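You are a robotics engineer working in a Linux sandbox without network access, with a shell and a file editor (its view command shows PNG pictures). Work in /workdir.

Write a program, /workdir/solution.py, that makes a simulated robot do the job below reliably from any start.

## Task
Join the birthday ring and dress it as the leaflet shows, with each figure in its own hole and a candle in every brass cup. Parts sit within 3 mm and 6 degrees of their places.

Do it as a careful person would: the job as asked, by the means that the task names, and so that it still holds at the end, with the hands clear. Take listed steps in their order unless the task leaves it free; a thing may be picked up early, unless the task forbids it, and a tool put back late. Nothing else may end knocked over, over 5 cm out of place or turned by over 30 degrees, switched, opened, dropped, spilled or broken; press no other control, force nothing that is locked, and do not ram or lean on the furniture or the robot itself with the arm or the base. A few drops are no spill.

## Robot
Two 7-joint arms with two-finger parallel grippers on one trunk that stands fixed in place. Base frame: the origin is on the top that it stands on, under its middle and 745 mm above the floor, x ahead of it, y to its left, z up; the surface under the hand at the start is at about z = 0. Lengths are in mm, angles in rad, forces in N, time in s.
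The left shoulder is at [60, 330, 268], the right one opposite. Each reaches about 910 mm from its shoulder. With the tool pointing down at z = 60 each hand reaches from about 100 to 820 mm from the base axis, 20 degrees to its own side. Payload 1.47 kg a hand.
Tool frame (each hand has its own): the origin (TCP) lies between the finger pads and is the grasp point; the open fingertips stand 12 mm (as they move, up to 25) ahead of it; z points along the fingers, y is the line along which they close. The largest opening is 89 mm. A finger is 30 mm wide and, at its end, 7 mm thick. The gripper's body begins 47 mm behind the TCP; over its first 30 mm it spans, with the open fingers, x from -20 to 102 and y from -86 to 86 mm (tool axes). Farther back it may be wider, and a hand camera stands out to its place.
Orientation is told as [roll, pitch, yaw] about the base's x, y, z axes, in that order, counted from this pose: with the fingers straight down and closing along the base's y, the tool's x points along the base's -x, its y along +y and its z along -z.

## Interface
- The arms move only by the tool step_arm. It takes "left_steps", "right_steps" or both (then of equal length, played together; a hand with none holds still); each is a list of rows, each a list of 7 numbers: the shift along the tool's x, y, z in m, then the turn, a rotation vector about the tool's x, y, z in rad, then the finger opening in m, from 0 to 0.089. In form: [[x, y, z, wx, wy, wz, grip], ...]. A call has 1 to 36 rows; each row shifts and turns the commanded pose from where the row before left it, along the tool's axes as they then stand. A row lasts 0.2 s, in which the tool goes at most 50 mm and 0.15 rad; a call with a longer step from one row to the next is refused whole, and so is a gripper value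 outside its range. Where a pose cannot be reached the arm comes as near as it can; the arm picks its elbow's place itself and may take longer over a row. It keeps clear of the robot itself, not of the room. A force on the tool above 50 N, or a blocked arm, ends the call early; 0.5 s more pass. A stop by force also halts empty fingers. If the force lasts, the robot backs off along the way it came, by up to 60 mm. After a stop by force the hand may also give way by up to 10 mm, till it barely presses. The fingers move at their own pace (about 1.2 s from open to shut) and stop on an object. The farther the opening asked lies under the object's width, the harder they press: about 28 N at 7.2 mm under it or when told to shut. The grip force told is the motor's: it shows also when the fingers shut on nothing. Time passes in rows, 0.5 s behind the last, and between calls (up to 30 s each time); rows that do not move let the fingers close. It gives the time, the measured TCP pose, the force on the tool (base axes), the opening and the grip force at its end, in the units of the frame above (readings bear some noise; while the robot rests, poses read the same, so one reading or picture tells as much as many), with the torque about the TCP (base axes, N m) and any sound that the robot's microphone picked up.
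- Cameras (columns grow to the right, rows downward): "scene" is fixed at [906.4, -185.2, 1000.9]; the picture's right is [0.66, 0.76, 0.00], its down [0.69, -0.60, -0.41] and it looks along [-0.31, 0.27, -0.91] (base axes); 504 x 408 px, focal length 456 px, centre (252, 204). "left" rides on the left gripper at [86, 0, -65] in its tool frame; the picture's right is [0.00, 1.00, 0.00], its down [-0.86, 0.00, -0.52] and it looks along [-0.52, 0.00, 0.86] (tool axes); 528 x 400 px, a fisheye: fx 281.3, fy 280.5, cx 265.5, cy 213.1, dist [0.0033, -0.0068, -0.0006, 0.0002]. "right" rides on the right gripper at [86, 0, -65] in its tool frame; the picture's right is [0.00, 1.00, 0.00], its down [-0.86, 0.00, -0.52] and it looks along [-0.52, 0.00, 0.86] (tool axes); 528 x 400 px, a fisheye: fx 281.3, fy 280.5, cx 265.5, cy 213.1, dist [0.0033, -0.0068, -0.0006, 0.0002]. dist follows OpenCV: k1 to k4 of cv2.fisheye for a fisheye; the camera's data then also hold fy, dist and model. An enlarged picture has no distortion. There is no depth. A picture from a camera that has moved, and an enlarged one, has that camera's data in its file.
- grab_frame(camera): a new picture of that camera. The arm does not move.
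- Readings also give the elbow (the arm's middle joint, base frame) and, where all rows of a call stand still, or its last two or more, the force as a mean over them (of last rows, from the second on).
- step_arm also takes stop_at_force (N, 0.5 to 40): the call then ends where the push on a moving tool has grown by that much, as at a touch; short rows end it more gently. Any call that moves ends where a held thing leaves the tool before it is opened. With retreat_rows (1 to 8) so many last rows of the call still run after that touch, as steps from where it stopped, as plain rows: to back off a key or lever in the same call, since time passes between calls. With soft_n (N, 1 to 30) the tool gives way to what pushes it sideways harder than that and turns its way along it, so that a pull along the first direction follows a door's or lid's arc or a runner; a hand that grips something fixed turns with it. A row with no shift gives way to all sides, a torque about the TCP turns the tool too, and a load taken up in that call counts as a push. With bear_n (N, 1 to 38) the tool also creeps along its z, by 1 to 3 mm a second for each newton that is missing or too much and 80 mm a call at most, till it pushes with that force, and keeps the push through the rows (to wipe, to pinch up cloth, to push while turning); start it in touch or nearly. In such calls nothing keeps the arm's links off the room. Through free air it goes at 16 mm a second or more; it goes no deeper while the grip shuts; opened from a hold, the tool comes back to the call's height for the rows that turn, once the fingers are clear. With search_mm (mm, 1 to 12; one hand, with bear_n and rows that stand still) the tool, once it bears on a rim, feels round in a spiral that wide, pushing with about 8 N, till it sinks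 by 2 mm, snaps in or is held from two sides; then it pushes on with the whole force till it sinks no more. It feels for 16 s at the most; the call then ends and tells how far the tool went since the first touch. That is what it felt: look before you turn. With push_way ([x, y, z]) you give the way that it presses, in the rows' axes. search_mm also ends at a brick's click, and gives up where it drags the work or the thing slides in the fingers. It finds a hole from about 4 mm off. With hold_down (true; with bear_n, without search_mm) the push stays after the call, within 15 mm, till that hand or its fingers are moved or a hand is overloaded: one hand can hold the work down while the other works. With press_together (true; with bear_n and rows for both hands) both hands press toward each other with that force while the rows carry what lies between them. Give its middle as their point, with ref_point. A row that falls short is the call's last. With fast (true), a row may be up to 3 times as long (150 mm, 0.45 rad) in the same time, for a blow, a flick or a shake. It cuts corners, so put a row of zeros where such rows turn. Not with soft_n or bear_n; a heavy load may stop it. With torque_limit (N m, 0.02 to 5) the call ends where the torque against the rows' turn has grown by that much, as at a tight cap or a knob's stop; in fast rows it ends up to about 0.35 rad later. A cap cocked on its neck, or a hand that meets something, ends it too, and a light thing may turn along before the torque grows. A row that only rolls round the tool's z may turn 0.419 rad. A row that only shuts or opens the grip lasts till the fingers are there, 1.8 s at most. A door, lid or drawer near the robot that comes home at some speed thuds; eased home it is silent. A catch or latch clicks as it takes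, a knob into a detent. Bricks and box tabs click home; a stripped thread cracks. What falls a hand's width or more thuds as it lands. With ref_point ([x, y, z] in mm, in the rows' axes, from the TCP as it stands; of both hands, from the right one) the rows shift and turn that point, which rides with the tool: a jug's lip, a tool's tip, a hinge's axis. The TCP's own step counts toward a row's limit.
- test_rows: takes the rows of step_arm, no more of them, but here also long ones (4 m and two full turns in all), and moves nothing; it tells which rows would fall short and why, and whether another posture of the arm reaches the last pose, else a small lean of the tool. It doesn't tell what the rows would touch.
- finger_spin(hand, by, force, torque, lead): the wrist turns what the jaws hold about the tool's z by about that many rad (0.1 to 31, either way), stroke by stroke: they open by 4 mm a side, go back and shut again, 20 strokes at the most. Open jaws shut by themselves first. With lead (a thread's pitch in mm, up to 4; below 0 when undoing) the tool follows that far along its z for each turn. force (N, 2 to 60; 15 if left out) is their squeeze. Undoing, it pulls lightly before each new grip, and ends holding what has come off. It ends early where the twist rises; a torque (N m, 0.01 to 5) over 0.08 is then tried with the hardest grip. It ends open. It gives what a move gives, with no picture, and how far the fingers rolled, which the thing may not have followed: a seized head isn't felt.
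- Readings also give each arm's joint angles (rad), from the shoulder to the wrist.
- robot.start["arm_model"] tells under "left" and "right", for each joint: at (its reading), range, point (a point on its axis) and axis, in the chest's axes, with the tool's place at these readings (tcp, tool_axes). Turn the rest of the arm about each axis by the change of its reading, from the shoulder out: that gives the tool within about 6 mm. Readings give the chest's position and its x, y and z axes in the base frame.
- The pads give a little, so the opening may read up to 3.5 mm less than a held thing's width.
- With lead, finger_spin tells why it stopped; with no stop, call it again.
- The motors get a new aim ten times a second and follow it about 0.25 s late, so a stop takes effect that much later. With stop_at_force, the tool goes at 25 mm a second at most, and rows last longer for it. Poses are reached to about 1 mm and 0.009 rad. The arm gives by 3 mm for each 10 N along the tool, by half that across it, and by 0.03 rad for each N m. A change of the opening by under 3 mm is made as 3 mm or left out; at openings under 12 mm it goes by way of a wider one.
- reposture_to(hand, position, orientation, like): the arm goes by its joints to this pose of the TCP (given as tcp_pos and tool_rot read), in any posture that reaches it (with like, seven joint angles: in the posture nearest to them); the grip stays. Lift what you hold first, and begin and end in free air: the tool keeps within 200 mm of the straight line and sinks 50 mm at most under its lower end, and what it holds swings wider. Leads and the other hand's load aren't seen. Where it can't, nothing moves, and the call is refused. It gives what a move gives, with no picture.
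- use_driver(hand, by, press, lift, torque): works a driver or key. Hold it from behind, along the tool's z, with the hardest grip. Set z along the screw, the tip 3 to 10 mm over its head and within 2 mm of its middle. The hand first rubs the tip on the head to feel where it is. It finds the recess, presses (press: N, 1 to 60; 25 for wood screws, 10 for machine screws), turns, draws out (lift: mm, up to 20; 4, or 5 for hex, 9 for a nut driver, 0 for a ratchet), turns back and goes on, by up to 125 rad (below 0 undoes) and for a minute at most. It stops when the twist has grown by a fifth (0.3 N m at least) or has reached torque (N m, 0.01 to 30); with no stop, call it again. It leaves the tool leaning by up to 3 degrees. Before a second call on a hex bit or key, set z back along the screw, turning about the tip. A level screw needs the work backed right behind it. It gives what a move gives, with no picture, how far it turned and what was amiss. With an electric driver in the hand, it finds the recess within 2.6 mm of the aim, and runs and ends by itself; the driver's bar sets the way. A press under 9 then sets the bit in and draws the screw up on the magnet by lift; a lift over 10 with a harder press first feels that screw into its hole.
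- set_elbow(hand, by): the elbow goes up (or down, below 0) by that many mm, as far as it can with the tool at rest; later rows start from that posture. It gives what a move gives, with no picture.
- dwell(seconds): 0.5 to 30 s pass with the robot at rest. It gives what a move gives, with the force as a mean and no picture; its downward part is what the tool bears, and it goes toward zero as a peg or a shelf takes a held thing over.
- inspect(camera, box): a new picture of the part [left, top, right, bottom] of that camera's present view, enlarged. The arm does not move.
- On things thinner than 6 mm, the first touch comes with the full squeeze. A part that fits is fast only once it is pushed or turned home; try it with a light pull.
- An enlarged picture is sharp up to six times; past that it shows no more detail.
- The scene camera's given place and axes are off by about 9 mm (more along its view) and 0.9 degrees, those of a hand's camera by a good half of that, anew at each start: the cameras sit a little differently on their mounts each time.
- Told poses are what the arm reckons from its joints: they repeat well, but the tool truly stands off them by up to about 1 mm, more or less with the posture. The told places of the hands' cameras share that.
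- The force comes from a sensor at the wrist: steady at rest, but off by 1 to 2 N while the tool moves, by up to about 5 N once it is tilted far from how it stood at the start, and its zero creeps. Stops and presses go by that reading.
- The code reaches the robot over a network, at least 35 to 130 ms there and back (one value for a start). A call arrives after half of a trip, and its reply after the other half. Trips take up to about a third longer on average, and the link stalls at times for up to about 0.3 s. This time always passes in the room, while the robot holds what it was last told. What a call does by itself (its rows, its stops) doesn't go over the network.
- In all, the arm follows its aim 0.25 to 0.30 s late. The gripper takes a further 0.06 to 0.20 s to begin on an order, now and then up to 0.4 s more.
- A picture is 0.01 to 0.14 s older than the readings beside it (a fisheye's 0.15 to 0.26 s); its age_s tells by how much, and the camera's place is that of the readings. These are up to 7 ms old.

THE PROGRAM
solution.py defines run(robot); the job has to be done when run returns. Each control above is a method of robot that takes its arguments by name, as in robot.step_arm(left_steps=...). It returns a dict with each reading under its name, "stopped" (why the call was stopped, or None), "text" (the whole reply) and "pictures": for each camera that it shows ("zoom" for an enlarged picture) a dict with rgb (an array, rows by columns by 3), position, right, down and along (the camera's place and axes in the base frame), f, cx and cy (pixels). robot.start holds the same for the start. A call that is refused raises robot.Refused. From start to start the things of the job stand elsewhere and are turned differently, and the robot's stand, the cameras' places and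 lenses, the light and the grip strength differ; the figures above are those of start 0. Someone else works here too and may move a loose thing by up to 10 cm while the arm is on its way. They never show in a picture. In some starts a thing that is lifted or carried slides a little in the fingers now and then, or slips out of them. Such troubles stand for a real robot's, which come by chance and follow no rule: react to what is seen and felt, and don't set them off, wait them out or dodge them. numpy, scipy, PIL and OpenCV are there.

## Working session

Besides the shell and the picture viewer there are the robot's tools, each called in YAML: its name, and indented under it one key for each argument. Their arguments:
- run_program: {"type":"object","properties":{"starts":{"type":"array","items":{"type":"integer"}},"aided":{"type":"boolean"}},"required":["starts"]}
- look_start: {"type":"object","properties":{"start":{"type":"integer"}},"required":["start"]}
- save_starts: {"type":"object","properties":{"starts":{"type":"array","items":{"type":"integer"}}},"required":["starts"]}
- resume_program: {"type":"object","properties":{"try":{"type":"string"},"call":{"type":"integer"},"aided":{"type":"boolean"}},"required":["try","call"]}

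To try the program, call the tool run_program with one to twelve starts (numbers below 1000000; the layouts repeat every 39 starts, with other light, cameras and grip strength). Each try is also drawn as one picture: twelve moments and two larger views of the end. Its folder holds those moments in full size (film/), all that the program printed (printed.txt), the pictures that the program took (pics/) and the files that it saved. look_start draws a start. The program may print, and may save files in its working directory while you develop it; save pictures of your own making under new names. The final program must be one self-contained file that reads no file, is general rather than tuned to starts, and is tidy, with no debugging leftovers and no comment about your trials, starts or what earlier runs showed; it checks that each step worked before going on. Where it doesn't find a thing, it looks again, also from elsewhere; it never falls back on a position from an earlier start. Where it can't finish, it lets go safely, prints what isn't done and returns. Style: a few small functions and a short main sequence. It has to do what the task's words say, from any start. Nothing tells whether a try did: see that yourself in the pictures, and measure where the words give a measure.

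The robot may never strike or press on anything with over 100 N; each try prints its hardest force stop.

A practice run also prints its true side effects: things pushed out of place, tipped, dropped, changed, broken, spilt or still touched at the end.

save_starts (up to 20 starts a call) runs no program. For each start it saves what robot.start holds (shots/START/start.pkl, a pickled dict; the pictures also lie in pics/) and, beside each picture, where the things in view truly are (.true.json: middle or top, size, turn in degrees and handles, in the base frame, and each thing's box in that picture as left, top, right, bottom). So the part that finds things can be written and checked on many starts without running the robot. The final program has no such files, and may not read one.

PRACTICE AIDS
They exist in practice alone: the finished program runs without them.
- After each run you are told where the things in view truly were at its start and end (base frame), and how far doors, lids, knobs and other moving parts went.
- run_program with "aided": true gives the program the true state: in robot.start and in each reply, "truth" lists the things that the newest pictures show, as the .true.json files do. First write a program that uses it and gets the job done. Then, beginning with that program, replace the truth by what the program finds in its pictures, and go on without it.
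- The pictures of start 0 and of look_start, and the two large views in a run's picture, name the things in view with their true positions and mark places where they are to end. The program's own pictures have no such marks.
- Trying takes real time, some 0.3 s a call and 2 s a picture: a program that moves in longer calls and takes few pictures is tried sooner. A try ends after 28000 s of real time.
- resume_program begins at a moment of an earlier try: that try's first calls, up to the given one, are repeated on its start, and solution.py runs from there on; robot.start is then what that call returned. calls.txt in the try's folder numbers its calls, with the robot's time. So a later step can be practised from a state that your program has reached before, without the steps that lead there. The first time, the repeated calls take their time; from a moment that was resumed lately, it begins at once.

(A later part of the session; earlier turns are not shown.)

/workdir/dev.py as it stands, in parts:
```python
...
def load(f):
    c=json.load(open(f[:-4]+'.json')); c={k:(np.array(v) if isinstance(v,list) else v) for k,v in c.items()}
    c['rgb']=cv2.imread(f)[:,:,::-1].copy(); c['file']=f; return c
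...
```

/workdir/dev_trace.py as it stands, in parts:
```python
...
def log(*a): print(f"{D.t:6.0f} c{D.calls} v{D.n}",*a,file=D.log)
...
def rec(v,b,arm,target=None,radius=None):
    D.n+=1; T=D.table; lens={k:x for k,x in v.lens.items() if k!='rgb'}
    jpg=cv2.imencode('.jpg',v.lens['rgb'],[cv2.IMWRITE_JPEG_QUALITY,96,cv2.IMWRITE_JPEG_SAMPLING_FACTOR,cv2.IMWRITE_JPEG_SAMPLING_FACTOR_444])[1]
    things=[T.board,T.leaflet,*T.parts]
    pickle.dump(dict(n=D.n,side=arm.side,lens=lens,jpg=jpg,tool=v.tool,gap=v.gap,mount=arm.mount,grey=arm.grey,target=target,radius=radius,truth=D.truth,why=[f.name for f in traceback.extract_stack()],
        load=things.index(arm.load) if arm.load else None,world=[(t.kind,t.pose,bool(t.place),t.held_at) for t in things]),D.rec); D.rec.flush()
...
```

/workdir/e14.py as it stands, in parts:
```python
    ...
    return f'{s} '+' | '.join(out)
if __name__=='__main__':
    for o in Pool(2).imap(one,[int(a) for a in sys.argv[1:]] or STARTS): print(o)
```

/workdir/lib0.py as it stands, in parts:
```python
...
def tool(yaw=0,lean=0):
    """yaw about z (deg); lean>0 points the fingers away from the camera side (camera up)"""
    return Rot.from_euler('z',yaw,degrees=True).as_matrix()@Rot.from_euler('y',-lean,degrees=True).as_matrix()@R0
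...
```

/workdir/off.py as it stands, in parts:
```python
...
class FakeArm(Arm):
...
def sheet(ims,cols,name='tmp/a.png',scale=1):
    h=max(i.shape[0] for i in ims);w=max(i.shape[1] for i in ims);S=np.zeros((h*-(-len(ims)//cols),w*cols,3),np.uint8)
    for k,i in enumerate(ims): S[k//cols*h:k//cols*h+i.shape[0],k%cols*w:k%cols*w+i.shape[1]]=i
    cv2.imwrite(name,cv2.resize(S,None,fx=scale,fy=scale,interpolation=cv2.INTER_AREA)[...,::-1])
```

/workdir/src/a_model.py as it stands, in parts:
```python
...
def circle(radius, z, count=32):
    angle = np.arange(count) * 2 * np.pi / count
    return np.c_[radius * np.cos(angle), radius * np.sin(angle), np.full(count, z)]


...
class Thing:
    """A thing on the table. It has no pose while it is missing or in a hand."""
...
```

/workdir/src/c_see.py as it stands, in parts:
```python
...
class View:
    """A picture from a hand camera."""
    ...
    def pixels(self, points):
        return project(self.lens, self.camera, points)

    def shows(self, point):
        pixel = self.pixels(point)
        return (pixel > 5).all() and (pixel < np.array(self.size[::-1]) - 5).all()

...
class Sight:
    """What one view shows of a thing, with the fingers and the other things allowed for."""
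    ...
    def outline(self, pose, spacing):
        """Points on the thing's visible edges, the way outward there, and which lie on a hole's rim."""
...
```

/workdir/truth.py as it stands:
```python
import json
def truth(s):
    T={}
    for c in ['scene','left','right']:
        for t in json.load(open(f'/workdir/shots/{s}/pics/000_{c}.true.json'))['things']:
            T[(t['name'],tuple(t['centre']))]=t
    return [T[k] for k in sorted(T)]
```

run_program:
  starts: [5,8]
  aided: true

```text
start 5: the program ran to its end; ended at 10196 s after 4023 calls; force stops 0; side effects: br fir on the floor; picture: runs/016_start5/film.png
truly, at the start (base frame, mm): yellow ring quarter middle [567.0, -303.0, 19.0], turned 88.0 degrees; red ring quarter middle [694.0, -189.0, 19.0], turned -37.0 degrees; blue ring quarter middle [432.0, -185.0, 19.0], turned -97.0 degrees; brass candle cup middle [728.0, 11.0, 23.0], turned 172.0 degrees; brass candle cup middle [650.0, 198.0, 25.0], turned 90.0 degrees; brass candle cup middle [514.0, 224.0, 23.0], turned -67.0 degrees; brass candle cup middle [596.0, 340.0, 23.0], turned 52.0 degrees; birthday candle middle [470.0, 144.0, 49.0], turned 90.0 degrees; birthday candle middle [470.0, 198.0, 49.0], turned 90.0 degrees; birthday candle middle [470.0, 252.0, 49.0], turned 90.0 degrees; birthday candle middle [470.0, 306.0, 49.0], turned 90.0 degrees; turned toadstool figure middle [627.0, 401.0, 29.0], turned 171.0 degrees; turned fir figure middle [711.0, -84.0, 44.0], turned 87.0 degrees; turned acorn figure middle [515.0, 386.0, 30.0], turned -147.0 degrees; turned gnome figure middle [591.0, 222.0, 45.0], turned -166.0 degrees; birthday ring leaflet middle [285.0, 0.0, 133.0], turned 90.0 degrees
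truly, at the end (base frame, mm): yellow ring quarter middle [615.0, -158.0, 19.0], turned -155.0 degrees; red ring quarter middle [612.0, 77.0, 19.0], turned -46.0 degrees; blue ring quarter middle [512.0, 80.0, 19.0], turned 42.0 degrees; brass candle cup middle [589.0, -173.0, 31.0], turned 135.0 degrees; brass candle cup middle [636.0, 57.0, 31.0], turned 93.0 degrees; brass candle cup middle [486.0, 1.0, 31.0], turned -67.0 degrees; brass candle cup middle [533.0, 102.0, 31.0], turned 46.0 degrees; birthday candle middle [470.0, 144.0, 49.0], turned 90.0 degrees; birthday candle middle [470.0, 198.0, 49.0], turned 90.0 degrees; birthday candle middle [470.0, 252.0, 49.0], turned 90.0 degrees; birthday candle middle [470.0, 306.0, 49.0], turned 90.0 degrees; turned toadstool figure middle [528.0, -43.0, 46.0], turned 114.0 degrees; turned fir figure middle [1263.0, -264.0, -731.0], turned 154.0 degrees; turned acorn figure middle [644.0, -148.0, 47.0], turned 36.0 degrees; turned gnome figure middle [591.0, 222.0, 45.0], turned -166.0 degrees
 blue does not go into its place.
Setback: the blue does not go into its place.
Setback: the blue does not go into its place.
Setback: the blue does not go into its place.
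Setback: there is no way to set the blue down.
Setback: there is no way to set the blue down.
Setback: the blue does not go into its place.
Setback: the blue has slipped.
Setback: the blue does not go into its place.
Setback: the blue does not go into its place.
Setback: the blue does not go into its place.
Setback: there is no way to set the blue down.
Setback: there is no way to set the blue down.
Setback: the acorn does not go into its place.
Setback: the acorn does not go into its place.
Setback: the left hand did not get there: it fell short.
Setback: the acorn has shifted in the fingers.
Setback: the acorn does not go into its place.
Setback: the acorn does not go into its place.
Setback: there is no way to set the acorn down.
Setback: there is no way to set the acorn down.
Setback: the acorn has shifted in the fingers.
Setback: the acorn does not go into its place.
Setback: the acorn does not go into its place.
Setback: the acorn has shifted in the fingers.
Setback: the acorn does not go into its place.
Setback: there is no way to set the acorn down.
Setback: the acorn does not go into its place.
Setback: a yellow does not sit in its place.
Setback: there is no way to take the yellow.
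Setback: the yellow has shifted in the fingers.
Setback: the yellow is not where it was.
Setback: the yellow has shifted in the fingers.
Setback: the yellow has shifted in the fingers.
Setback: the yellow has shifted in the fingers.
Setback: the yellow has shifted in the fingers.
Setback: the yellow is not where it was.
Setback: the yellow has shifted in the fingers.
Setback: the yellow has shifted in the fingers.
Setback: the yellow has shifted in the fingers.
Setback: the yellow has shifted in the fingers.
Setback: the yellow has shifted in the fingers.
Setback: the yellow has shifted in the fingers.
Setback: the yellow is not where it was.
Setback: the yellow has shifted in the fingers.
Setback: the yellow is not where it was.
Setback: the yellow is not where it was.
Setback: the yellow is not where it was.
Setback: the yellow is not where it was.
Not done: the yellow at the green quarter.
Not done: the gnome at the blue quarter.
Not done: the candle at the green quarter.
Not done: the candle at the yellow quarter.
Not done: the candle at the red quarter.
Not done: the candle at the blue quarter.

start 8: the program ran to its end; ended at 7834 s after 3409 calls; force stops 0; side effects: none; picture: runs/016_start8/film.png
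truly, at the start (base frame, mm): yellow ring quarter middle [554.0, -356.0, 19.0], turned -94.0 degrees; red ring quarter middle [701.0, -355.0, 19.0], turned -120.0 degrees; blue ring quarter middle [453.0, -420.0, 19.0], turned -96.0 degrees; brass candle cup middle [565.0, -18.0, 23.0], turned -154.0 degrees; brass candle cup middle [694.0, 95.0, 23.0], turned 110.0 degrees; brass candle cup middle [598.0, 218.0, 23.0], turned -165.0 degrees; brass candle cup middle [526.0, 174.0, 23.0], turned -118.0 degrees; birthday candle middle [470.0, 44.0, 49.0], turned 90.0 degrees; birthday candle middle [470.0, 98.0, 49.0], turned 90.0 degrees; birthday candle middle [470.0, 152.0, 49.0], turned 90.0 degrees; birthday candle middle [470.0, 206.0, 49.0], turned 90.0 degrees; turned toadstool figure middle [685.0, 259.0, 38.0], turned -150.0 degrees; turned fir figure middle [461.0, -205.0, 44.0], turned 176.0 degrees; turned acorn figure middle [490.0, 256.0, 39.0], turned 176.0 degrees; turned gnome figure middle [583.0, 269.0, 45.0], turned -39.0 degrees; birthday ring leaflet middle [303.0, -49.0, 133.0], turned 89.0 degrees
truly, at the end (base frame, mm): yellow ring quarter middle [548.0, -170.0, 19.0], turned 179.0 degrees; red ring quarter middle [619.0, -100.0, 19.0], turned -90.0 degrees; blue ring quarter middle [548.0, -29.0, 19.0], turned -1.0 degrees; brass candle cup middle [498.0, -347.0, 23.0], turned -17.0 degrees; brass candle cup middle [518.0, -172.0, 31.0], turned 149.0 degrees; brass candle cup middle [664.0, -229.0, 22.0], turned -163.0 degrees; brass candle cup middle [475.0, -128.0, 31.0], turned -168.0 degrees; birthday candle middle [470.0, 44.0, 49.0], turned 90.0 degrees; birthday candle middle [470.0, 98.0, 49.0], turned 90.0 degrees; birthday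 candle middle [470.0, 152.0, 49.0], turned 90.0 degrees; birthday candle middle [470.0, 206.0, 49.0], turned 90.0 degrees; turned toadstool figure middle [685.0, 259.0, 38.0], turned -150.0 degrees; turned fir figure middle [661.0, -289.0, 44.0], turned -171.0 degrees; turned acorn figure middle [490.0, 256.0, 39.0], turned 176.0 degrees; turned gnome figure middle [583.0, 269.0, 45.0], turned -39.0 degrees
Setback: a cup does not sit in its place.
Setback: a yellow does not sit in its place.
Setback: a cup does not sit in its place.
Setback: the cup does not go into its place.
Setback: the cup has shifted in the fingers.
Setback: the cup has shifted in the fingers.
Setback: the cup does not go into its place.
Setback: the cup does not go into its place.
Setback: a cup does not sit in its place.
Setback: the cup does not go into its place.
Setback: the cup does not go into its place.
Setback: the cup does not go into its place.
Setback: the cup has shifted in the fingers.
Setback: there is no way to set the cup down.
Setback: the cup has shifted in the fingers.
Setback: there is no way to set the cup down.
Setback: a yellow does not sit in its place.
Setback: a yellow is missing.
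Setback: a yellow is missing.
Setback: a yellow is missing.
Setback: the cup has shifted in the fingers.
Setback: the yellow does not go into its place.
Setback: a cup does not sit in its place.
Setback: the cup has shifted in the fingers.
Setback: the cup has shifted in the fingers.
Setback: the cup does not go into its place.
Setback: the cup does not go into its place.
Setback: the cup does not go into its place.
Setback: the ring is not where it was.
Setback: a yellow does not sit in its place.
Setback: a yellow is missing.
Setback: the cup has shifted in the fingers.
Setback: the yellow has shifted in the fingers.
Setback: there is no way to set the yellow down.
Setback: a cup does not sit in its place.
Setback: the cup does not go into its place.
Setback: the cup does not go into its place.
Setback: the cup does not go into its place.
Setback: a cup does not sit in its place.
Not done: the cup at the red quarter.
Not done: the cup at the blue quarter.
Not done: the toadstool at the green quarter.
Not done: the fir at the yellow quarter.
Not done: the acorn at the red quarter.
Not done: the gnome at the blue quarter.
Not done: the candle at the green quarter.
Not done: the candle at the yellow quarter.
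Not done: the candle at the red quarter.
Not done: the candle at the blue quarter.
```

```bash
cd /workdir && head -75 runs/016_start5/log.txt | cut -c1-220
```

```text
    90 c37 v10 calibrated [466.6, -0.9, 9.0] t0 h-179.9 [err [0.3, -1.0, 0.0] true tilt 0] [[-3.5, -2.1, 5.9, 0.2, -0.3, 0.4], [1.7, 2.2, 9.4, 0.4, 0.2, -0.6]]
   229 c74 v25   locate cup [727.7, 10.5, 9.3] t0 h-78.9 q=0.74 [err [-0.3, -0.5, 0.5] true tilt 0]
   229 c74 v25 survey 71s board [575.3, -1.2, -0.0] t0 h0.0 leaflet [374.7, -2.2, -0.0] t0 h0.5
   229 c74 v25 == advance yellow green
   271 c87 v28   locate yellow [558.3, -303.6, 9.1] t0 h178.7 q=0.82 [err [-0.1, -1.0, 0.1] true tilt 0]
   271 c87 v28   plan yellow 1 right cost 1.1 lean 0 phi 0 hold at [0.0, 0.0, 16.0] 0s
   283 c94 v29   took yellow [-0.2, 0.3, 0.0, -0.0, 0.0, -0.0] q=0.68 gap 44.9
   288 c97 v30 !! SETBACK in see_load the yellow has shifted in the fingers q=0.46
   288 c97 v30    put_away
   294 c99 v30    step_arm {'stop_at_force': 3} stopped: stopped in row 13 (right hand): the force on the tool changed by as much as was asked; the commanded pose now lies on the row's line, as far along as the tool got 
   380 c130 v42   find yellow [576.2, -252.3, 9.4] t0 h-114.5 [err [0.9, -1.5, 0.4] true tilt 0]
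   380 c130 v42 survey 21s board [575.6, -0.7, -0.0] t0 h0.1 leaflet [377.8, -1.5, -0.0] t0 h-0.3
   380 c130 v42 == advance yellow green
   432 c141 v45   locate yellow [576.1, -251.9, 9.0] t0 h-114.6 q=0.83 [err [0.8, -1.1, -0.0] true tilt 0]
   432 c141 v45   plan yellow 1 right cost 1.2 lean 0 phi 0 hold at [0.0, 0.0, 16.0] 0s
   444 c148 v46   took yellow [-0.3, -0.1, 0.0, -0.0, -0.0, -0.0] q=0.78 gap 44.9
   447 c151 v47 !! SETBACK in see_load the yellow has shifted in the fingers q=0.44
   447 c151 v47    put_away
   453 c153 v47    step_arm {'stop_at_force': 3} stopped: stopped in row 13 (right hand): the force on the tool changed by as much as was asked; the commanded pose now lies on the row's line, as far along as the tool got
   540 c184 v59   find yellow [597.6, -263.7, 9.7] t0 h-128.5 [err [0.1, -1.0, 0.7] true tilt 0]
   540 c184 v59 survey 20s board [575.0, -1.0, -0.0] t0 h0.1 leaflet [378.0, -1.0, 0.0] t0 h0.1
   540 c184 v59 == advance yellow green
   589 c195 v62   locate yellow [597.2, -263.6, 8.7] t0 h-128.7 q=0.83 [err [-0.3, -0.9, -0.3] true tilt 0]
   589 c195 v62   plan yellow 1 right cost 1.0 lean 0 phi 0 hold at [0.0, 0.0, 16.0] 0s
   600 c202 v63   took yellow [0.1, 0.3, 0.0, -0.0, -0.0, -0.1] q=0.78 gap 44.9
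   604 c205 v64 !! SETBACK in see_load the yellow has shifted in the fingers q=0.46
   604 c205 v64    put_away
   610 c207 v64    step_arm {'stop_at_force': 3} stopped: stopped in row 13 (right hand): the force on the tool changed by as much as was asked; the commanded pose now lies on the row's line, as far along as the tool got
   702 c238 v76   find yellow [587.5, -236.4, 9.5] t2 h-120.4 [err [0.8, -0.4, 0.9] true tilt 0]
   702 c238 v76 survey 21s board [575.3, -0.5, -0.0] t0 h0.1 leaflet [378.0, -1.4, -0.0] t0 h0.2
   702 c238 v76 == advance yellow green
   751 c249 v79   locate yellow [587.1, -236.6, 8.7] t0 h-120.7 q=0.83 [err [0.6, -0.3, -0.3] true tilt 0]
   751 c249 v79   plan yellow 1 right cost 1.0 lean 0 phi 0 hold at [0.0, 0.0, 16.0] 0s
   762 c256 v80   took yellow [-0.1, 0.1, 0.0, -0.0, -0.0, -0.0] q=0.77 gap 44.9
   766 c259 v81 !! SETBACK in see_load the yellow has shifted in the fingers q=0.44
   766 c259 v81    put_away
   772 c261 v81    step_arm {'stop_at_force': 3} stopped: stopped in row 13 (right hand): the force on the tool changed by as much as was asked; the commanded pose now lies on the row's line, as far along as the tool got
   862 c292 v93   find yellow [567.8, -265.0, 9.2] t0 h-124.2 [err [0.8, -1.0, 0.2] true tilt 0]
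   862 c292 v93 survey 23s board [575.4, -0.6, -0.0] t0 h0.0 leaflet [377.9, -1.7, 0.0] t0 h-0.0
   862 c292 v93 == advance yellow green
   915 c303 v96   locate yellow [567.6, -265.1, 9.0] t0 h-124.3 q=0.83 [err [0.6, -1.0, -0.0] true tilt 0]
   915 c303 v96   plan yellow 1 right cost 1.1 lean 0 phi 0 hold at [0.0, 0.0, 16.0] 0s
   927 c310 v97   took yellow [0.4, 0.4, 0.0, 0.0, 0.0, 0.1] q=0.84 gap 44.9
   930 c313 v98   load [-3.9, 0.0, 0.9, -0.0, -0.7, 3.1] q=0.81 gap 44.9 [err [1.5, -0.5, -0.1] true tilt 0]
   931 c315 v99   ring 1 [1.3, 0.3, 0.0, 0.0, 0.0, -0.0] q=0.88
   934 c318 v100   load [-0.2, 0.1, -0.0, -0.0, -0.2, 0.1] q=0.82 gap 44.9 [err [0.6, 0.3, 0.5] true tilt 0]
   935 c320 v101   ring 1 [0.1, 1.5, 0.0, 0.0, 0.0, 0.8] q=0.86
   936 c321 v101   lined up [551.2, -76.6, 37.9] lean 1 [0.2, 0.5, 0.3, 1.9, -0.2, 0.8, 0.5]
   939 c322 v101    step_arm {'stop_at_force': 5} stopped: stopped in row 12 (right hand): the force on the tool changed by as much as was asked; the commanded pose now lies on the row's line, as far along as the tool go
   941 c323 v101    step_arm {'bear_n': 8} stopped: None [551.3, -76.7, 38.1] [-3.1, 0.0, 7.8] 44.9 
   969 c336 v104   ring 3 [-1.7, -1.4, 0.0, -0.0, 0.0, -0.2] q=0.83
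   969 c336 v104   sits True yellow [-0.0, 0.2, 0.5] t0 q=0.81 [err [-0.2, -1.7, 0.0] true tilt 0]
   969 c336 v104 == advance red yellow
  1001 c347 v107   locate red [699.5, -182.6, 8.2] t0 h53.5 q=0.90 [err [0.3, -0.5, -0.8] true tilt 0]
  1001 c347 v107   plan red 1 right cost 1.6 lean 0 phi 0 hold at [0.0, 0.0, 16.0] 0s
  1012 c354 v108   took red [0.1, 0.2, 0.0, 0.0, 0.0, -0.1] q=0.83 gap 44.9
  1017 c357 v109   load [-0.3, -1.0, -0.6, 0.1, -0.4, -1.2] q=0.80 gap 44.9 [err [0.9, -0.9, 0.2] true tilt 0]
  1018 c359 v110   ring 1 [1.0, -0.0, 0.0, 0.0, 0.0, 0.1] q=0.82
  1019 c360 v110   lined up [622.6, 0.8, 36.4] lean 0 [0.7, 0.8, -0.2, 1.3, 0.1, 1.0, 2.0]
  1023 c362 v110    step_arm {'bear_n': 8} stopped: None [623.3, 1.6, 36.8] [-2.1, -0.7, 6.9] 44.9 
  1053 c374 v113   ring 3 [-0.9, 0.2, 0.0, -0.0, -0.0, -0.1] q=0.74
  1053 c374 v113   sits True red [-0.0, 0.1, 0.2] t0 q=0.91 [err [-0.6, -1.1, 0.0] true tilt 0]
  1053 c374 v113 == advance blue red
  1084 c385 v116   locate blue [441.5, -186.6, 8.9] t0 h-7.3 q=0.86 [err [1.0, -0.4, -0.1] true tilt 0]
  1084 c385 v116   plan blue 1 left cost 1.8 lean 0 phi 0 hold at [0.0, 0.0, 16.0] 0s
  1103 c393 v117   took blue [-0.6, 0.0, -0.0, -0.0, 0.0, 0.1] q=0.84 gap 44.9
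  1110 c396 v118   load [-1.0, -0.5, -0.6, -0.1, 0.0, -0.6] q=0.80 gap 44.9 [err [-0.2, -0.6, -0.4] true tilt 0]
  1111 c398 v119   ring 1 [0.5, 0.3, 0.0, -0.0, 0.0, 0.2] q=0.81
  1112 c399 v119   lined up [545.2, 78.2, 36.3] lean 0 [0.4, 0.5, 0.1, 1.9, -0.1, 0.8, 0.5]
  1114 c400 v119    step_arm {'stop_at_force': 5} stopped: stopped in row 8 (left hand): the force on the tool changed by as much as was asked; the commanded pose now lies on the row's line, as far along as the tool got 
  1115 c401 v119    step_arm {'bear_n': 8} stopped: None [545.4, 78.5, 42.4] [0.4, 0.7, -1.5] 44.9 
  1119 c405 v120   load [-0.1, 0.0, -0.2, -0.3, -0.3, 0.1] q=0.83 gap 44.9 [err [-0.9, 0.1, -0.4] true tilt 0]
  1120 c407 v121   ring 1 [-0.4, -1.0, 0.0, 0.0, -0.0, 0.4] q=0.86
  1121 c408 v121   lined up [544.2, 77.2, 36.1] lean 0 [0.4, 0.5, 0.1, 1.9, -0.1, 0.8, 0.6]
  1124 c409 v121    step_arm {'stop_at_force': 5} stopped: stopped in row 8 (left hand): the force on the tool changed by as much as was asked; the commanded pose now lies on the row's line, as far along as the tool got 
```

```bash
cd /workdir
cat > rp.py <<'E'
"""replay helpers for rec.pkl"""
from off import *
def records(run):
    f=open(glob.glob(f'runs/{run}*')[0]+'/rec.pkl','rb');R={}
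    try:
        while 1: d=pickle.load(f);R[d['n']]=d
    except EOFError: return R
ST=pickle.load(open('shots/0/start.pkl','rb'))
class NoBot: start=ST
def build(d):
    """view, things, load"""
    a=FakeArm(NoBot,d['side']);a.pose=d['tool'];a.gap=d['gap'];a.mount=d['mount'];a.grey=d['grey'];W=[]
    for k,p,pl,h in d['world']: t=Thing(k);t.pose=p;t.place=pl;t.held_at=h;W.append(t)
    a.load=W[d['load']] if d['load'] is not None else None
    v=View(dict(d['lens'],rgb=cv2.imdecode(d['jpg'],1)),a);v.W=W;v.d=d
    return v
def known(v,*wo): return [t for t in v.W if t.pose is not None and t not in wo]
def draw(v,pairs,k=1):
    im=cv2.resize(v.lens['rgb'],None,fx=k,fy=k,interpolation=cv2.INTER_CUBIC)
    for t,pose,others,col in pairs:
        P,N,_=Sight(v,t,others).outline(pose,max(1.,t.shape.radius/100)) if 1 else 0
        if len(P)==0: continue
        for u in (v.pixels(P)+.5)*k-.5: cv2.circle(im,(int(u[0]*16),int(u[1]*16)),10,col,-1,shift=4)
    return im
MAG=(255,0,255);CY=(0,255,255)
def show(run,ns,cols=3,scale=1,k=1):
    R=records(run);ims=[]
    for n in ns:
        v=build(R[n]);pairs=[(t,t.pose,known(v,t),MAG) for t in known(v) if v.shows(t.middle) or t.shape.radius>60]
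        if v.load: pairs.append((v.load,v.tool@v.load.held_at,[],CY))
        im=draw(v,pairs,k);cv2.putText(im,str(n),(5,20),0,.7,(255,255,255),2);ims.append(im)
    sheet(ims,cols,scale=scale)
if __name__=='__main__': show(sys.argv[1],[int(a) for a in sys.argv[2:]])
E
export OMP_NUM_THREADS=1; python3 rp.py 016_start5 30 47 98 118 119 121
```

```text
(no output)
```

View /workdir/tmp/a.png

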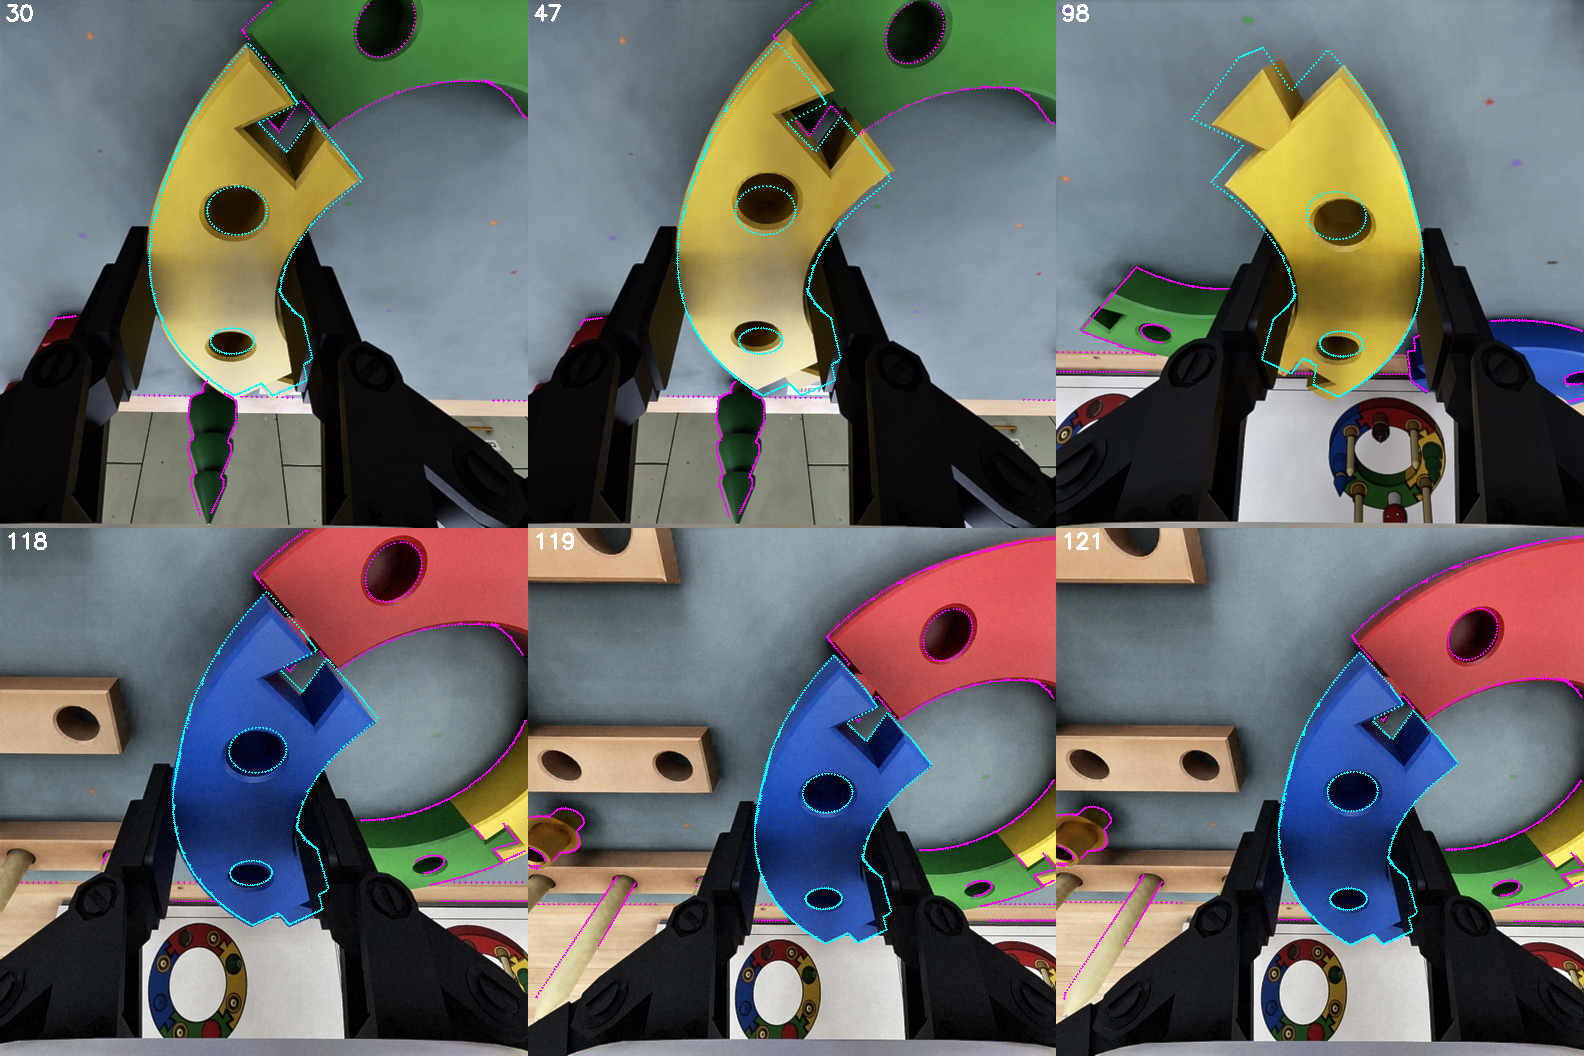

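```bash
cd /workdir && cat > lg.sh <<'E'
#!/bin/bash
# lg.sh run from to : compact log
sed -E "s/stopped: stopped in (row [0-9]+) \((left|right) hand\): the force on the tool changed by as much as was asked[^[]*/touch \1 /; s/step_arm //; s/\{'stop_at_force': ([0-9.]+)\}/g\1/; s/\{'bear_n': ([0-9.]+)\} stopped: None/bear\1/; s/ true tilt / T/; s/, /,/g; s/  +/ /g; s/-0\.0([],])/0\1/g; s/\b0\.0([],])/0\1/g" runs/$1*/log.txt | sed -n "${2:-1},${3:-\$}p" | cut -c1-${W:-170}
E
chmod +x lg.sh; ./lg.sh 016_start5 | grep -v "survey\|find\|put_away" | grep -E "bear|touch|advance|SETB|stopped" | sed -n 14,120p
```

```text
 939 c322 v101 g5 touch row 12 [551.0,-76.9,38.2] [-1.1,-0.1,1.5] 44.9 
 941 c323 v101 bear8 [551.3,-76.7,38.1] [-3.1,0,7.8] 44.9 
 969 c336 v104 == advance red yellow
 1023 c362 v110 bear8 [623.3,1.6,36.8] [-2.1,-0.7,6.9] 44.9 
 1053 c374 v113 == advance blue red
 1114 c400 v119 g5 touch row 8 [545.2,78.7,54.3] [0.2,0.6,-1.6] 44.9 
 1115 c401 v119 bear8 [545.4,78.5,42.4] [0.4,0.7,-1.5] 44.9 
 1124 c409 v121 g5 touch row 8 [544.4,77.8,52.6] [0.3,1.0,-1.0] 44.9 
 1125 c410 v121 bear8 [544.4,77.3,41.8] [0.3,0.6,-1.2] 44.9 
 1133 c418 v123 g5 touch row 7 [543.1,76.4,53.3] [-0.1,0.7,-0.8] 44.9 
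 1134 c419 v123 bear8 [543.3,76.0,49.3] [0.7,2.4,3.0] 45.2 
 1146 c432 v127 g5 touch row 7 [538.9,74.5,54.2] [0.2,0.7,-0.6] 45.2 
 1147 c433 v127 bear8 [540.2,74.5,51.2] [0.5,1.3,3.4] 45.2 
 1148 c434 v127 !! SETBACK in insert the blue does not go into its place q=0.78
 1155 c436 v127 g3 touch row 11 [536.0,-210.4,38.7] [0.9,0.8,-0.3] 45.2 
 1257 c467 v139 == advance blue red
 1329 c497 v147 g5 touch row 7 [539.1,74.2,56.8] [-1.5,-0.1,0.4] 44.9 
 1330 c498 v147 bear8 [539.6,74.0,56.3] [-1.6,-0.1,6.6] 44.9 
 1338 c506 v149 g5 touch row 7 [538.3,74.6,56.9] [-1.9,0.1,0.7] 44.9 
 1339 c507 v149 bear8 [538.6,74.7,56.5] [-1.8,-0.5,7.5] 44.9 
 1347 c515 v151 g5 touch row 7 [536.8,73.1,56.2] [-1.1,0.1,-0.1] 44.9 
 1348 c516 v151 bear8 [537.5,73.7,54.0] [-1.2,-0.4,4.6] 45.2 
 1360 c529 v155 g5 touch row 8 [533.3,72.4,56.0] [-1.2,-0.2,-0.7] 45.2 
 1361 c530 v155 bear8 [534.5,73.1,53.7] [-0.7,0,4.9] 45.2 
 1362 c531 v155 !! SETBACK in insert the blue does not go into its place q=0.68
 1368 c533 v155 g3 touch row 12 [620.4,-193.7,39.1] [-1.2,-0.1,0] 45.2 
 1448 c562 v167 == advance blue red
 1518 c592 v175 g5 touch row 7 [545.6,73.6,55.4] [-1.3,0.2,-0.1] 44.9 
 1520 c593 v175 bear8 [546.0,75.1,54.8] [-2.3,-1.4,7.1] 44.9 
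 1527 c601 v177 g5 touch row 7 [546.5,74.0,55.2] [-1.6,-0.2,0.8] 44.9 
 1528 c602 v177 bear8 [547.0,74.4,55.0] [-2.1,-0.8,7.1] 44.9 
 1536 c610 v179 g5 touch row 7 [546.6,74.4,55.2] [-0.8,0,1.1] 44.9 
 1537 c611 v179 bear8 [546.9,74.8,54.7] [-2.6,-1.5,6.9] 44.9 
 1545 c619 v181 g5 touch row 7 [546.8,74.3,54.8] [-1.4,-0.3,0.4] 44.9 
 1546 c620 v181 bear8 [547.0,74.8,54.3] [-2.6,-1.5,7.2] 44.9 
 1547 c621 v181 !! SETBACK in insert the blue does not go into its place q=0.73
 1554 c623 v181 g3 touch row 13 [647.8,-214.9,36.5] [-1.2,0.1,0.1] 44.5 
 1653 c654 v193 == advance blue red
 1723 c684 v201 g5 touch row 7 [546.0,74.4,55.6] [-0.9,-0.4,0.1] 44.9 
 1724 c685 v201 bear8 [546.4,75.3,55.1] [-3.2,-1.7,7.5] 44.9 
 1732 c693 v203 g5 touch row 7 [546.8,75.4,55.4] [-1.2,-0.3,0.8] 44.9 
 1733 c694 v203 bear8 [546.9,75.0,54.9] [-2.2,-0.8,5.4] 44.9 
 1741 c702 v205 g5 touch row 7 [546.8,75.2,54.9] [-0.9,-0.6,0.4] 44.9 
 1742 c703 v205 bear8 [547.5,75.1,54.7] [-2.9,-2.4,8.2] 44.9 
 1750 c711 v207 g5 touch row 7 [547.7,75.1,55.0] [-1.2,-0.5,1.0] 44.9 
 1751 c712 v207 bear8 [548.0,74.9,54.5] [-1.8,-0.7,6.5] 44.9 
 1752 c713 v207 !! SETBACK in insert the blue does not go into its place q=0.73
 1759 c715 v207 g3 touch row 13 [646.4,-228.1,36.2] [-1.2,-0.5,1.0] 44.9 
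 1844 c746 v219 == advance blue red
 1916 c776 v227 g5 touch row 7 [536.2,73.4,54.4] [-0.7,-0.2,0.3] 44.9 
 1917 c777 v227 bear8 [536.8,73.6,52.1] [-1.6,-0.8,5.2] 45.2 
 1929 c790 v231 g5 touch row 7 [533.0,71.6,53.9] [-0.9,-0.5,0.2] 45.2 
 1930 c791 v231 bear8 [532.9,71.5,52.3] [-1.5,0,5.7] 45.2 
 1935 c797 v233 !! SETBACK in best_tool there is no way to set the blue down q=0.69
 1935 c797 v233 !! SETBACK in best_tool there is no way to set the blue down q=0.69
 1937 c798 v233 g3 touch row 7 [532.2,71.2,54.1] [-0.8,-0.1,0.2] 45.2 
 2033 c829 v245 == advance blue red
 2102 c860 v253 g5 touch row 7 [529.7,73.5,56.9] [-0.8,-0.3,0.4] 44.9 
 2103 c861 v253 bear8 [530.0,74.0,56.0] [-1.2,-1.8,7.1] 44.9 
 2111 c869 v255 g5 touch row 7 [527.5,73.8,57.8] [-1.0,0.2,1.5] 44.9 
 2112 c870 v255 bear8 [527.9,74.0,56.6] [-2.4,-1.5,6.9] 44.9 
 2120 c878 v257 g5 touch row 7 [527.4,72.6,57.2] [-0.9,-0.4,1.5] 44.9 
 2121 c879 v257 bear8 [527.9,72.7,56.8] [-1.8,-2.2,6.7] 44.9 
 2132 c892 v261 g5 touch row 7 [525.9,71.3,56.9] [-0.4,0,0.3] 44.9 
 2134 c893 v261 bear8 [526.1,71.6,53.5] [-0.8,0.2,4.6] 45.2 
 2134 c894 v261 !! SETBACK in insert the blue does not go into its place q=0.73
 2141 c896 v261 g3 touch row 12 [596.4,-209.6,40.3] [-1.0,-0.3,0.3] 45.2 
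 2229 c927 v273 == advance blue red
 2286 c946 v277 {} stopped: stopped in row 8 (right hand): the held thing left the tool; the commanded pose is now the measured one [552.7,-24.9,78.4] [-0.8,-0.4,0.9] 2.9
 2286 c946 v277 !! SETBACK in step the blue has slipped q=0.77
 2368 c976 v289 == advance blue red
 2434 c1006 v297 g5 touch row 7 [533.8,71.7,56.3] [-0.5,0.4,0] 44.9 
 2436 c1007 v297 bear8 [534.2,72.4,55.3] [-2.8,-0.8,6.8] 44.9 
 2443 c1015 v299 g5 touch row 7 [534.6,71.9,55.2] [-1.1,0.1,-0.3] 44.9 
 2444 c1016 v299 bear8 [535.0,72.1,55.0] [-2.9,-0.8,7.7] 44.9 
 2452 c1024 v301 g5 touch row 7 [535.4,71.7,55.2] [-1.1,0.3,0.4] 44.9 
 2453 c1025 v301 bear8 [535.2,72.1,54.8] [-2.9,-0.8,6.8] 44.9 
 2461 c1033 v303 g5 touch row 7 [535.2,71.5,55.5] [-0.8,0.2,0.2] 44.9 
 2462 c1034 v303 bear8 [535.0,72.1,54.1] [-3.2,-0.7,7.9] 44.9 
 2463 c1035 v303 !! SETBACK in insert the blue does not go into its place q=0.74
 2470 c1037 v303 g3 touch row 13 [638.2,-205.7,36.2] [-0.6,0.3,1.2] 44.9 
 2554 c1068 v315 == advance blue red
 2622 c1098 v323 g5 touch row 7 [533.4,71.5,57.0] [-0.6,0.4,1.4] 44.9 
 2623 c1099 v323 bear8 [533.4,72.0,56.5] [-2.3,-1.4,6.3] 44.9 
 2630 c1107 v325 g5 touch row 6 [533.8,71.8,57.4] [-1.2,0.1,0.9] 44.9 
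 2631 c1108 v325 bear8 [534.2,72.3,56.7] [-2.5,-0.5,5.4] 44.9 
 2639 c1116 v327 g5 touch row 6 [533.4,71.5,57.0] [-1.2,0.2,1.3] 44.9 
 2640 c1117 v327 bear8 [533.9,71.9,56.6] [-3.1,-0.4,6.5] 44.9 
 2647 c1125 v329 g5 touch row 6 [533.0,71.1,57.1] [-0.8,0.4,1.0] 44.9 
 2649 c1126 v329 bear8 [533.7,71.5,56.7] [-2.3,0,6.0] 44.9 
 2650 c1127 v329 !! SETBACK in insert the blue does not go into its place q=0.73
 2656 c1129 v329 g3 touch row 13 [640.3,-198.5,39.0] [-1.1,-0.2,0.9] 44.9 
 2751 c1160 v341 == advance blue red
 2814 c1185 v347 g5 touch row 7 [524.7,69.4,56.1] [-0.8,0.3,-0.2] 44.9 
 2815 c1186 v347 bear8 [525.7,70.0,53.6] [-1.0,0.4,5.2] 45.2 
 2827 c1199 v351 g5 touch row 7 [522.4,66.8,55.8] [-0.6,0.3,0.1] 45.2 
 2828 c1200 v351 bear8 [522.7,67.4,54.3] [0.1,0.6,6.4] 45.2 
 2836 c1208 v353 g5 touch row 7 [520.1,66.4,55.0] [-0.8,-0.2,0.3] 45.2 
 2837 c1209 v353 bear8 [520.6,66.7,53.1] [-1.7,-0.7,6.1] 45.2 
 2848 c1222 v357 g5 touch row 7 [516.8,63.3,55.5] [-0.8,0.3,0.6] 45.2 
 2850 c1223 v357 bear8 [517.2,63.5,55.2] [-0.5,0.1,6.1] 45.2 
 2851 c1224 v357 !! SETBACK in insert the blue does not go into its place q=0.72
 2857 c1226 v357 g3 touch row 12 [621.5,-190.4,37.8] [-0.7,0.5,0.7] 44.9 
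 2941 c1255 v369 == advance blue red
 3009 c1286 v377 g5 touch row 7 [519.5,64.3,55.7] [-0.9,0,0.4] 44.9 
 3011 c1287 v377 bear8 [520.1,64.5,52.9] [-0.5,-0.2,5.1] 44.9 
 3022 c1300 v381 g5 touch row 7 [515.9,62.2,54.6] [-0.6,0.4,0.6] 45.2 
```

```bash
cd /workdir && export OMP_NUM_THREADS=1; ./lg.sh 016_start5 | awk '$1>1440 && $1<1548' ; python3 - <<'E'
from rp import *
show('016_start5',[113,175,177,179],cols=2,k=1.5)
E
```

```text
 1448 c562 v167 find blue [623.2,-194.1,9.4] t0 h56.9 [err [0.4,-1.3,0.4] T0]
 1448 c562 v167 survey 18s board [575.2,-0.3,0] t0 h0.1 leaflet [373.3,-0.9,0] t0 h1.7
 1448 c562 v167 == advance blue red
 1496 c573 v170 locate blue [622.9,-193.9,8.3] t0 h57.1 q=0.88 [err [0.1,-1.1,-0.7] T0]
 1496 c573 v170 plan blue 1 right cost 1.6 lean 0 phi 0 hold at [0,0,16.0] 0s
 1506 c580 v171 took blue [-0.2,0.2,0,0,0,0.1] q=0.76 gap 44.9
 1510 c583 v172 load [0.2,0.4,-1.5,0.1,-0.2,-0.3] q=0.78 gap 44.9 [err [0.5,-0.5,-0.2] T0]
 1512 c585 v173 ring 1 [2.1,-0.7,0,0,0,-1.6] q=0.74
 1514 c588 v174 load [0,0,-0.4,0,-0.1,-0.1] q=0.78 gap 44.9 [err [-0.1,-0.4,0.7] T1]
 1515 c590 v175 ring 1 [0,0,0,0,0,0.1] q=0.75
 1516 c591 v175 lined up [545.0,74.2,35.1] lean 0 [0.4,0.8,0.4,1.5,-0.3,1.0,-2.3]
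 1518 c592 v175 g5 touch row 7 [545.6,73.6,55.4] [-1.3,0.2,-0.1] 44.9 
 1520 c593 v175 bear8 [546.0,75.1,54.8] [-2.3,-1.4,7.1] 44.9 
 1523 c597 v176 load [0.1,0,-0.2,0.1,-0.7,-0.1] q=0.79 gap 44.9 [err [0.1,-0.3,0.1] T0]
 1524 c599 v177 ring 1 [0.2,-0.3,0,0,0,-0.2] q=0.74
 1525 c600 v177 lined up [545.7,73.9,34.9] lean 1 [0.4,0.8,0.4,1.5,-0.3,1.0,-2.3]
 1527 c601 v177 g5 touch row 7 [546.5,74.0,55.2] [-1.6,-0.2,0.8] 44.9 
 1528 c602 v177 bear8 [547.0,74.4,55.0] [-2.1,-0.8,7.1] 44.9 
 1532 c606 v178 load [0.2,-0.1,0.3,0,-0.5,0] q=0.79 gap 44.9 [err [-0.2,-0.7,0.7] T0]
 1533 c608 v179 ring 1 [-0.2,0,0,0,0,0.1] q=0.76
 1534 c609 v179 lined up [545.8,74.0,35.2] lean 1 [0.4,0.8,0.4,1.4,-0.3,1.0,-2.3]
 1536 c610 v179 g5 touch row 7 [546.6,74.4,55.2] [-0.8,0,1.1] 44.9 
 1537 c611 v179 bear8 [546.9,74.8,54.7] [-2.6,-1.5,6.9] 44.9 
 1541 c615 v180 load [0.1,0.1,-0.3,0.1,-0.4,0.1] q=0.80 gap 44.9 [err [0.3,-0.9,0.4] T0]
 1542 c617 v181 ring 1 [-0.2,0,0,0,0,-0.2] q=0.73
 1543 c618 v181 lined up [546.2,73.9,34.9] lean 2 [0.4,0.8,0.4,1.4,-0.3,1.0,-2.3]
 1545 c619 v181 g5 touch row 7 [546.8,74.3,54.8] [-1.4,-0.3,0.4] 44.9 
 1546 c620 v181 bear8 [547.0,74.8,54.3] [-2.6,-1.5,7.2] 44.9 
 1547 c621 v181 !! SETBACK in insert the blue does not go into its place q=0.73
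 1547 c621 v181 put_away
```

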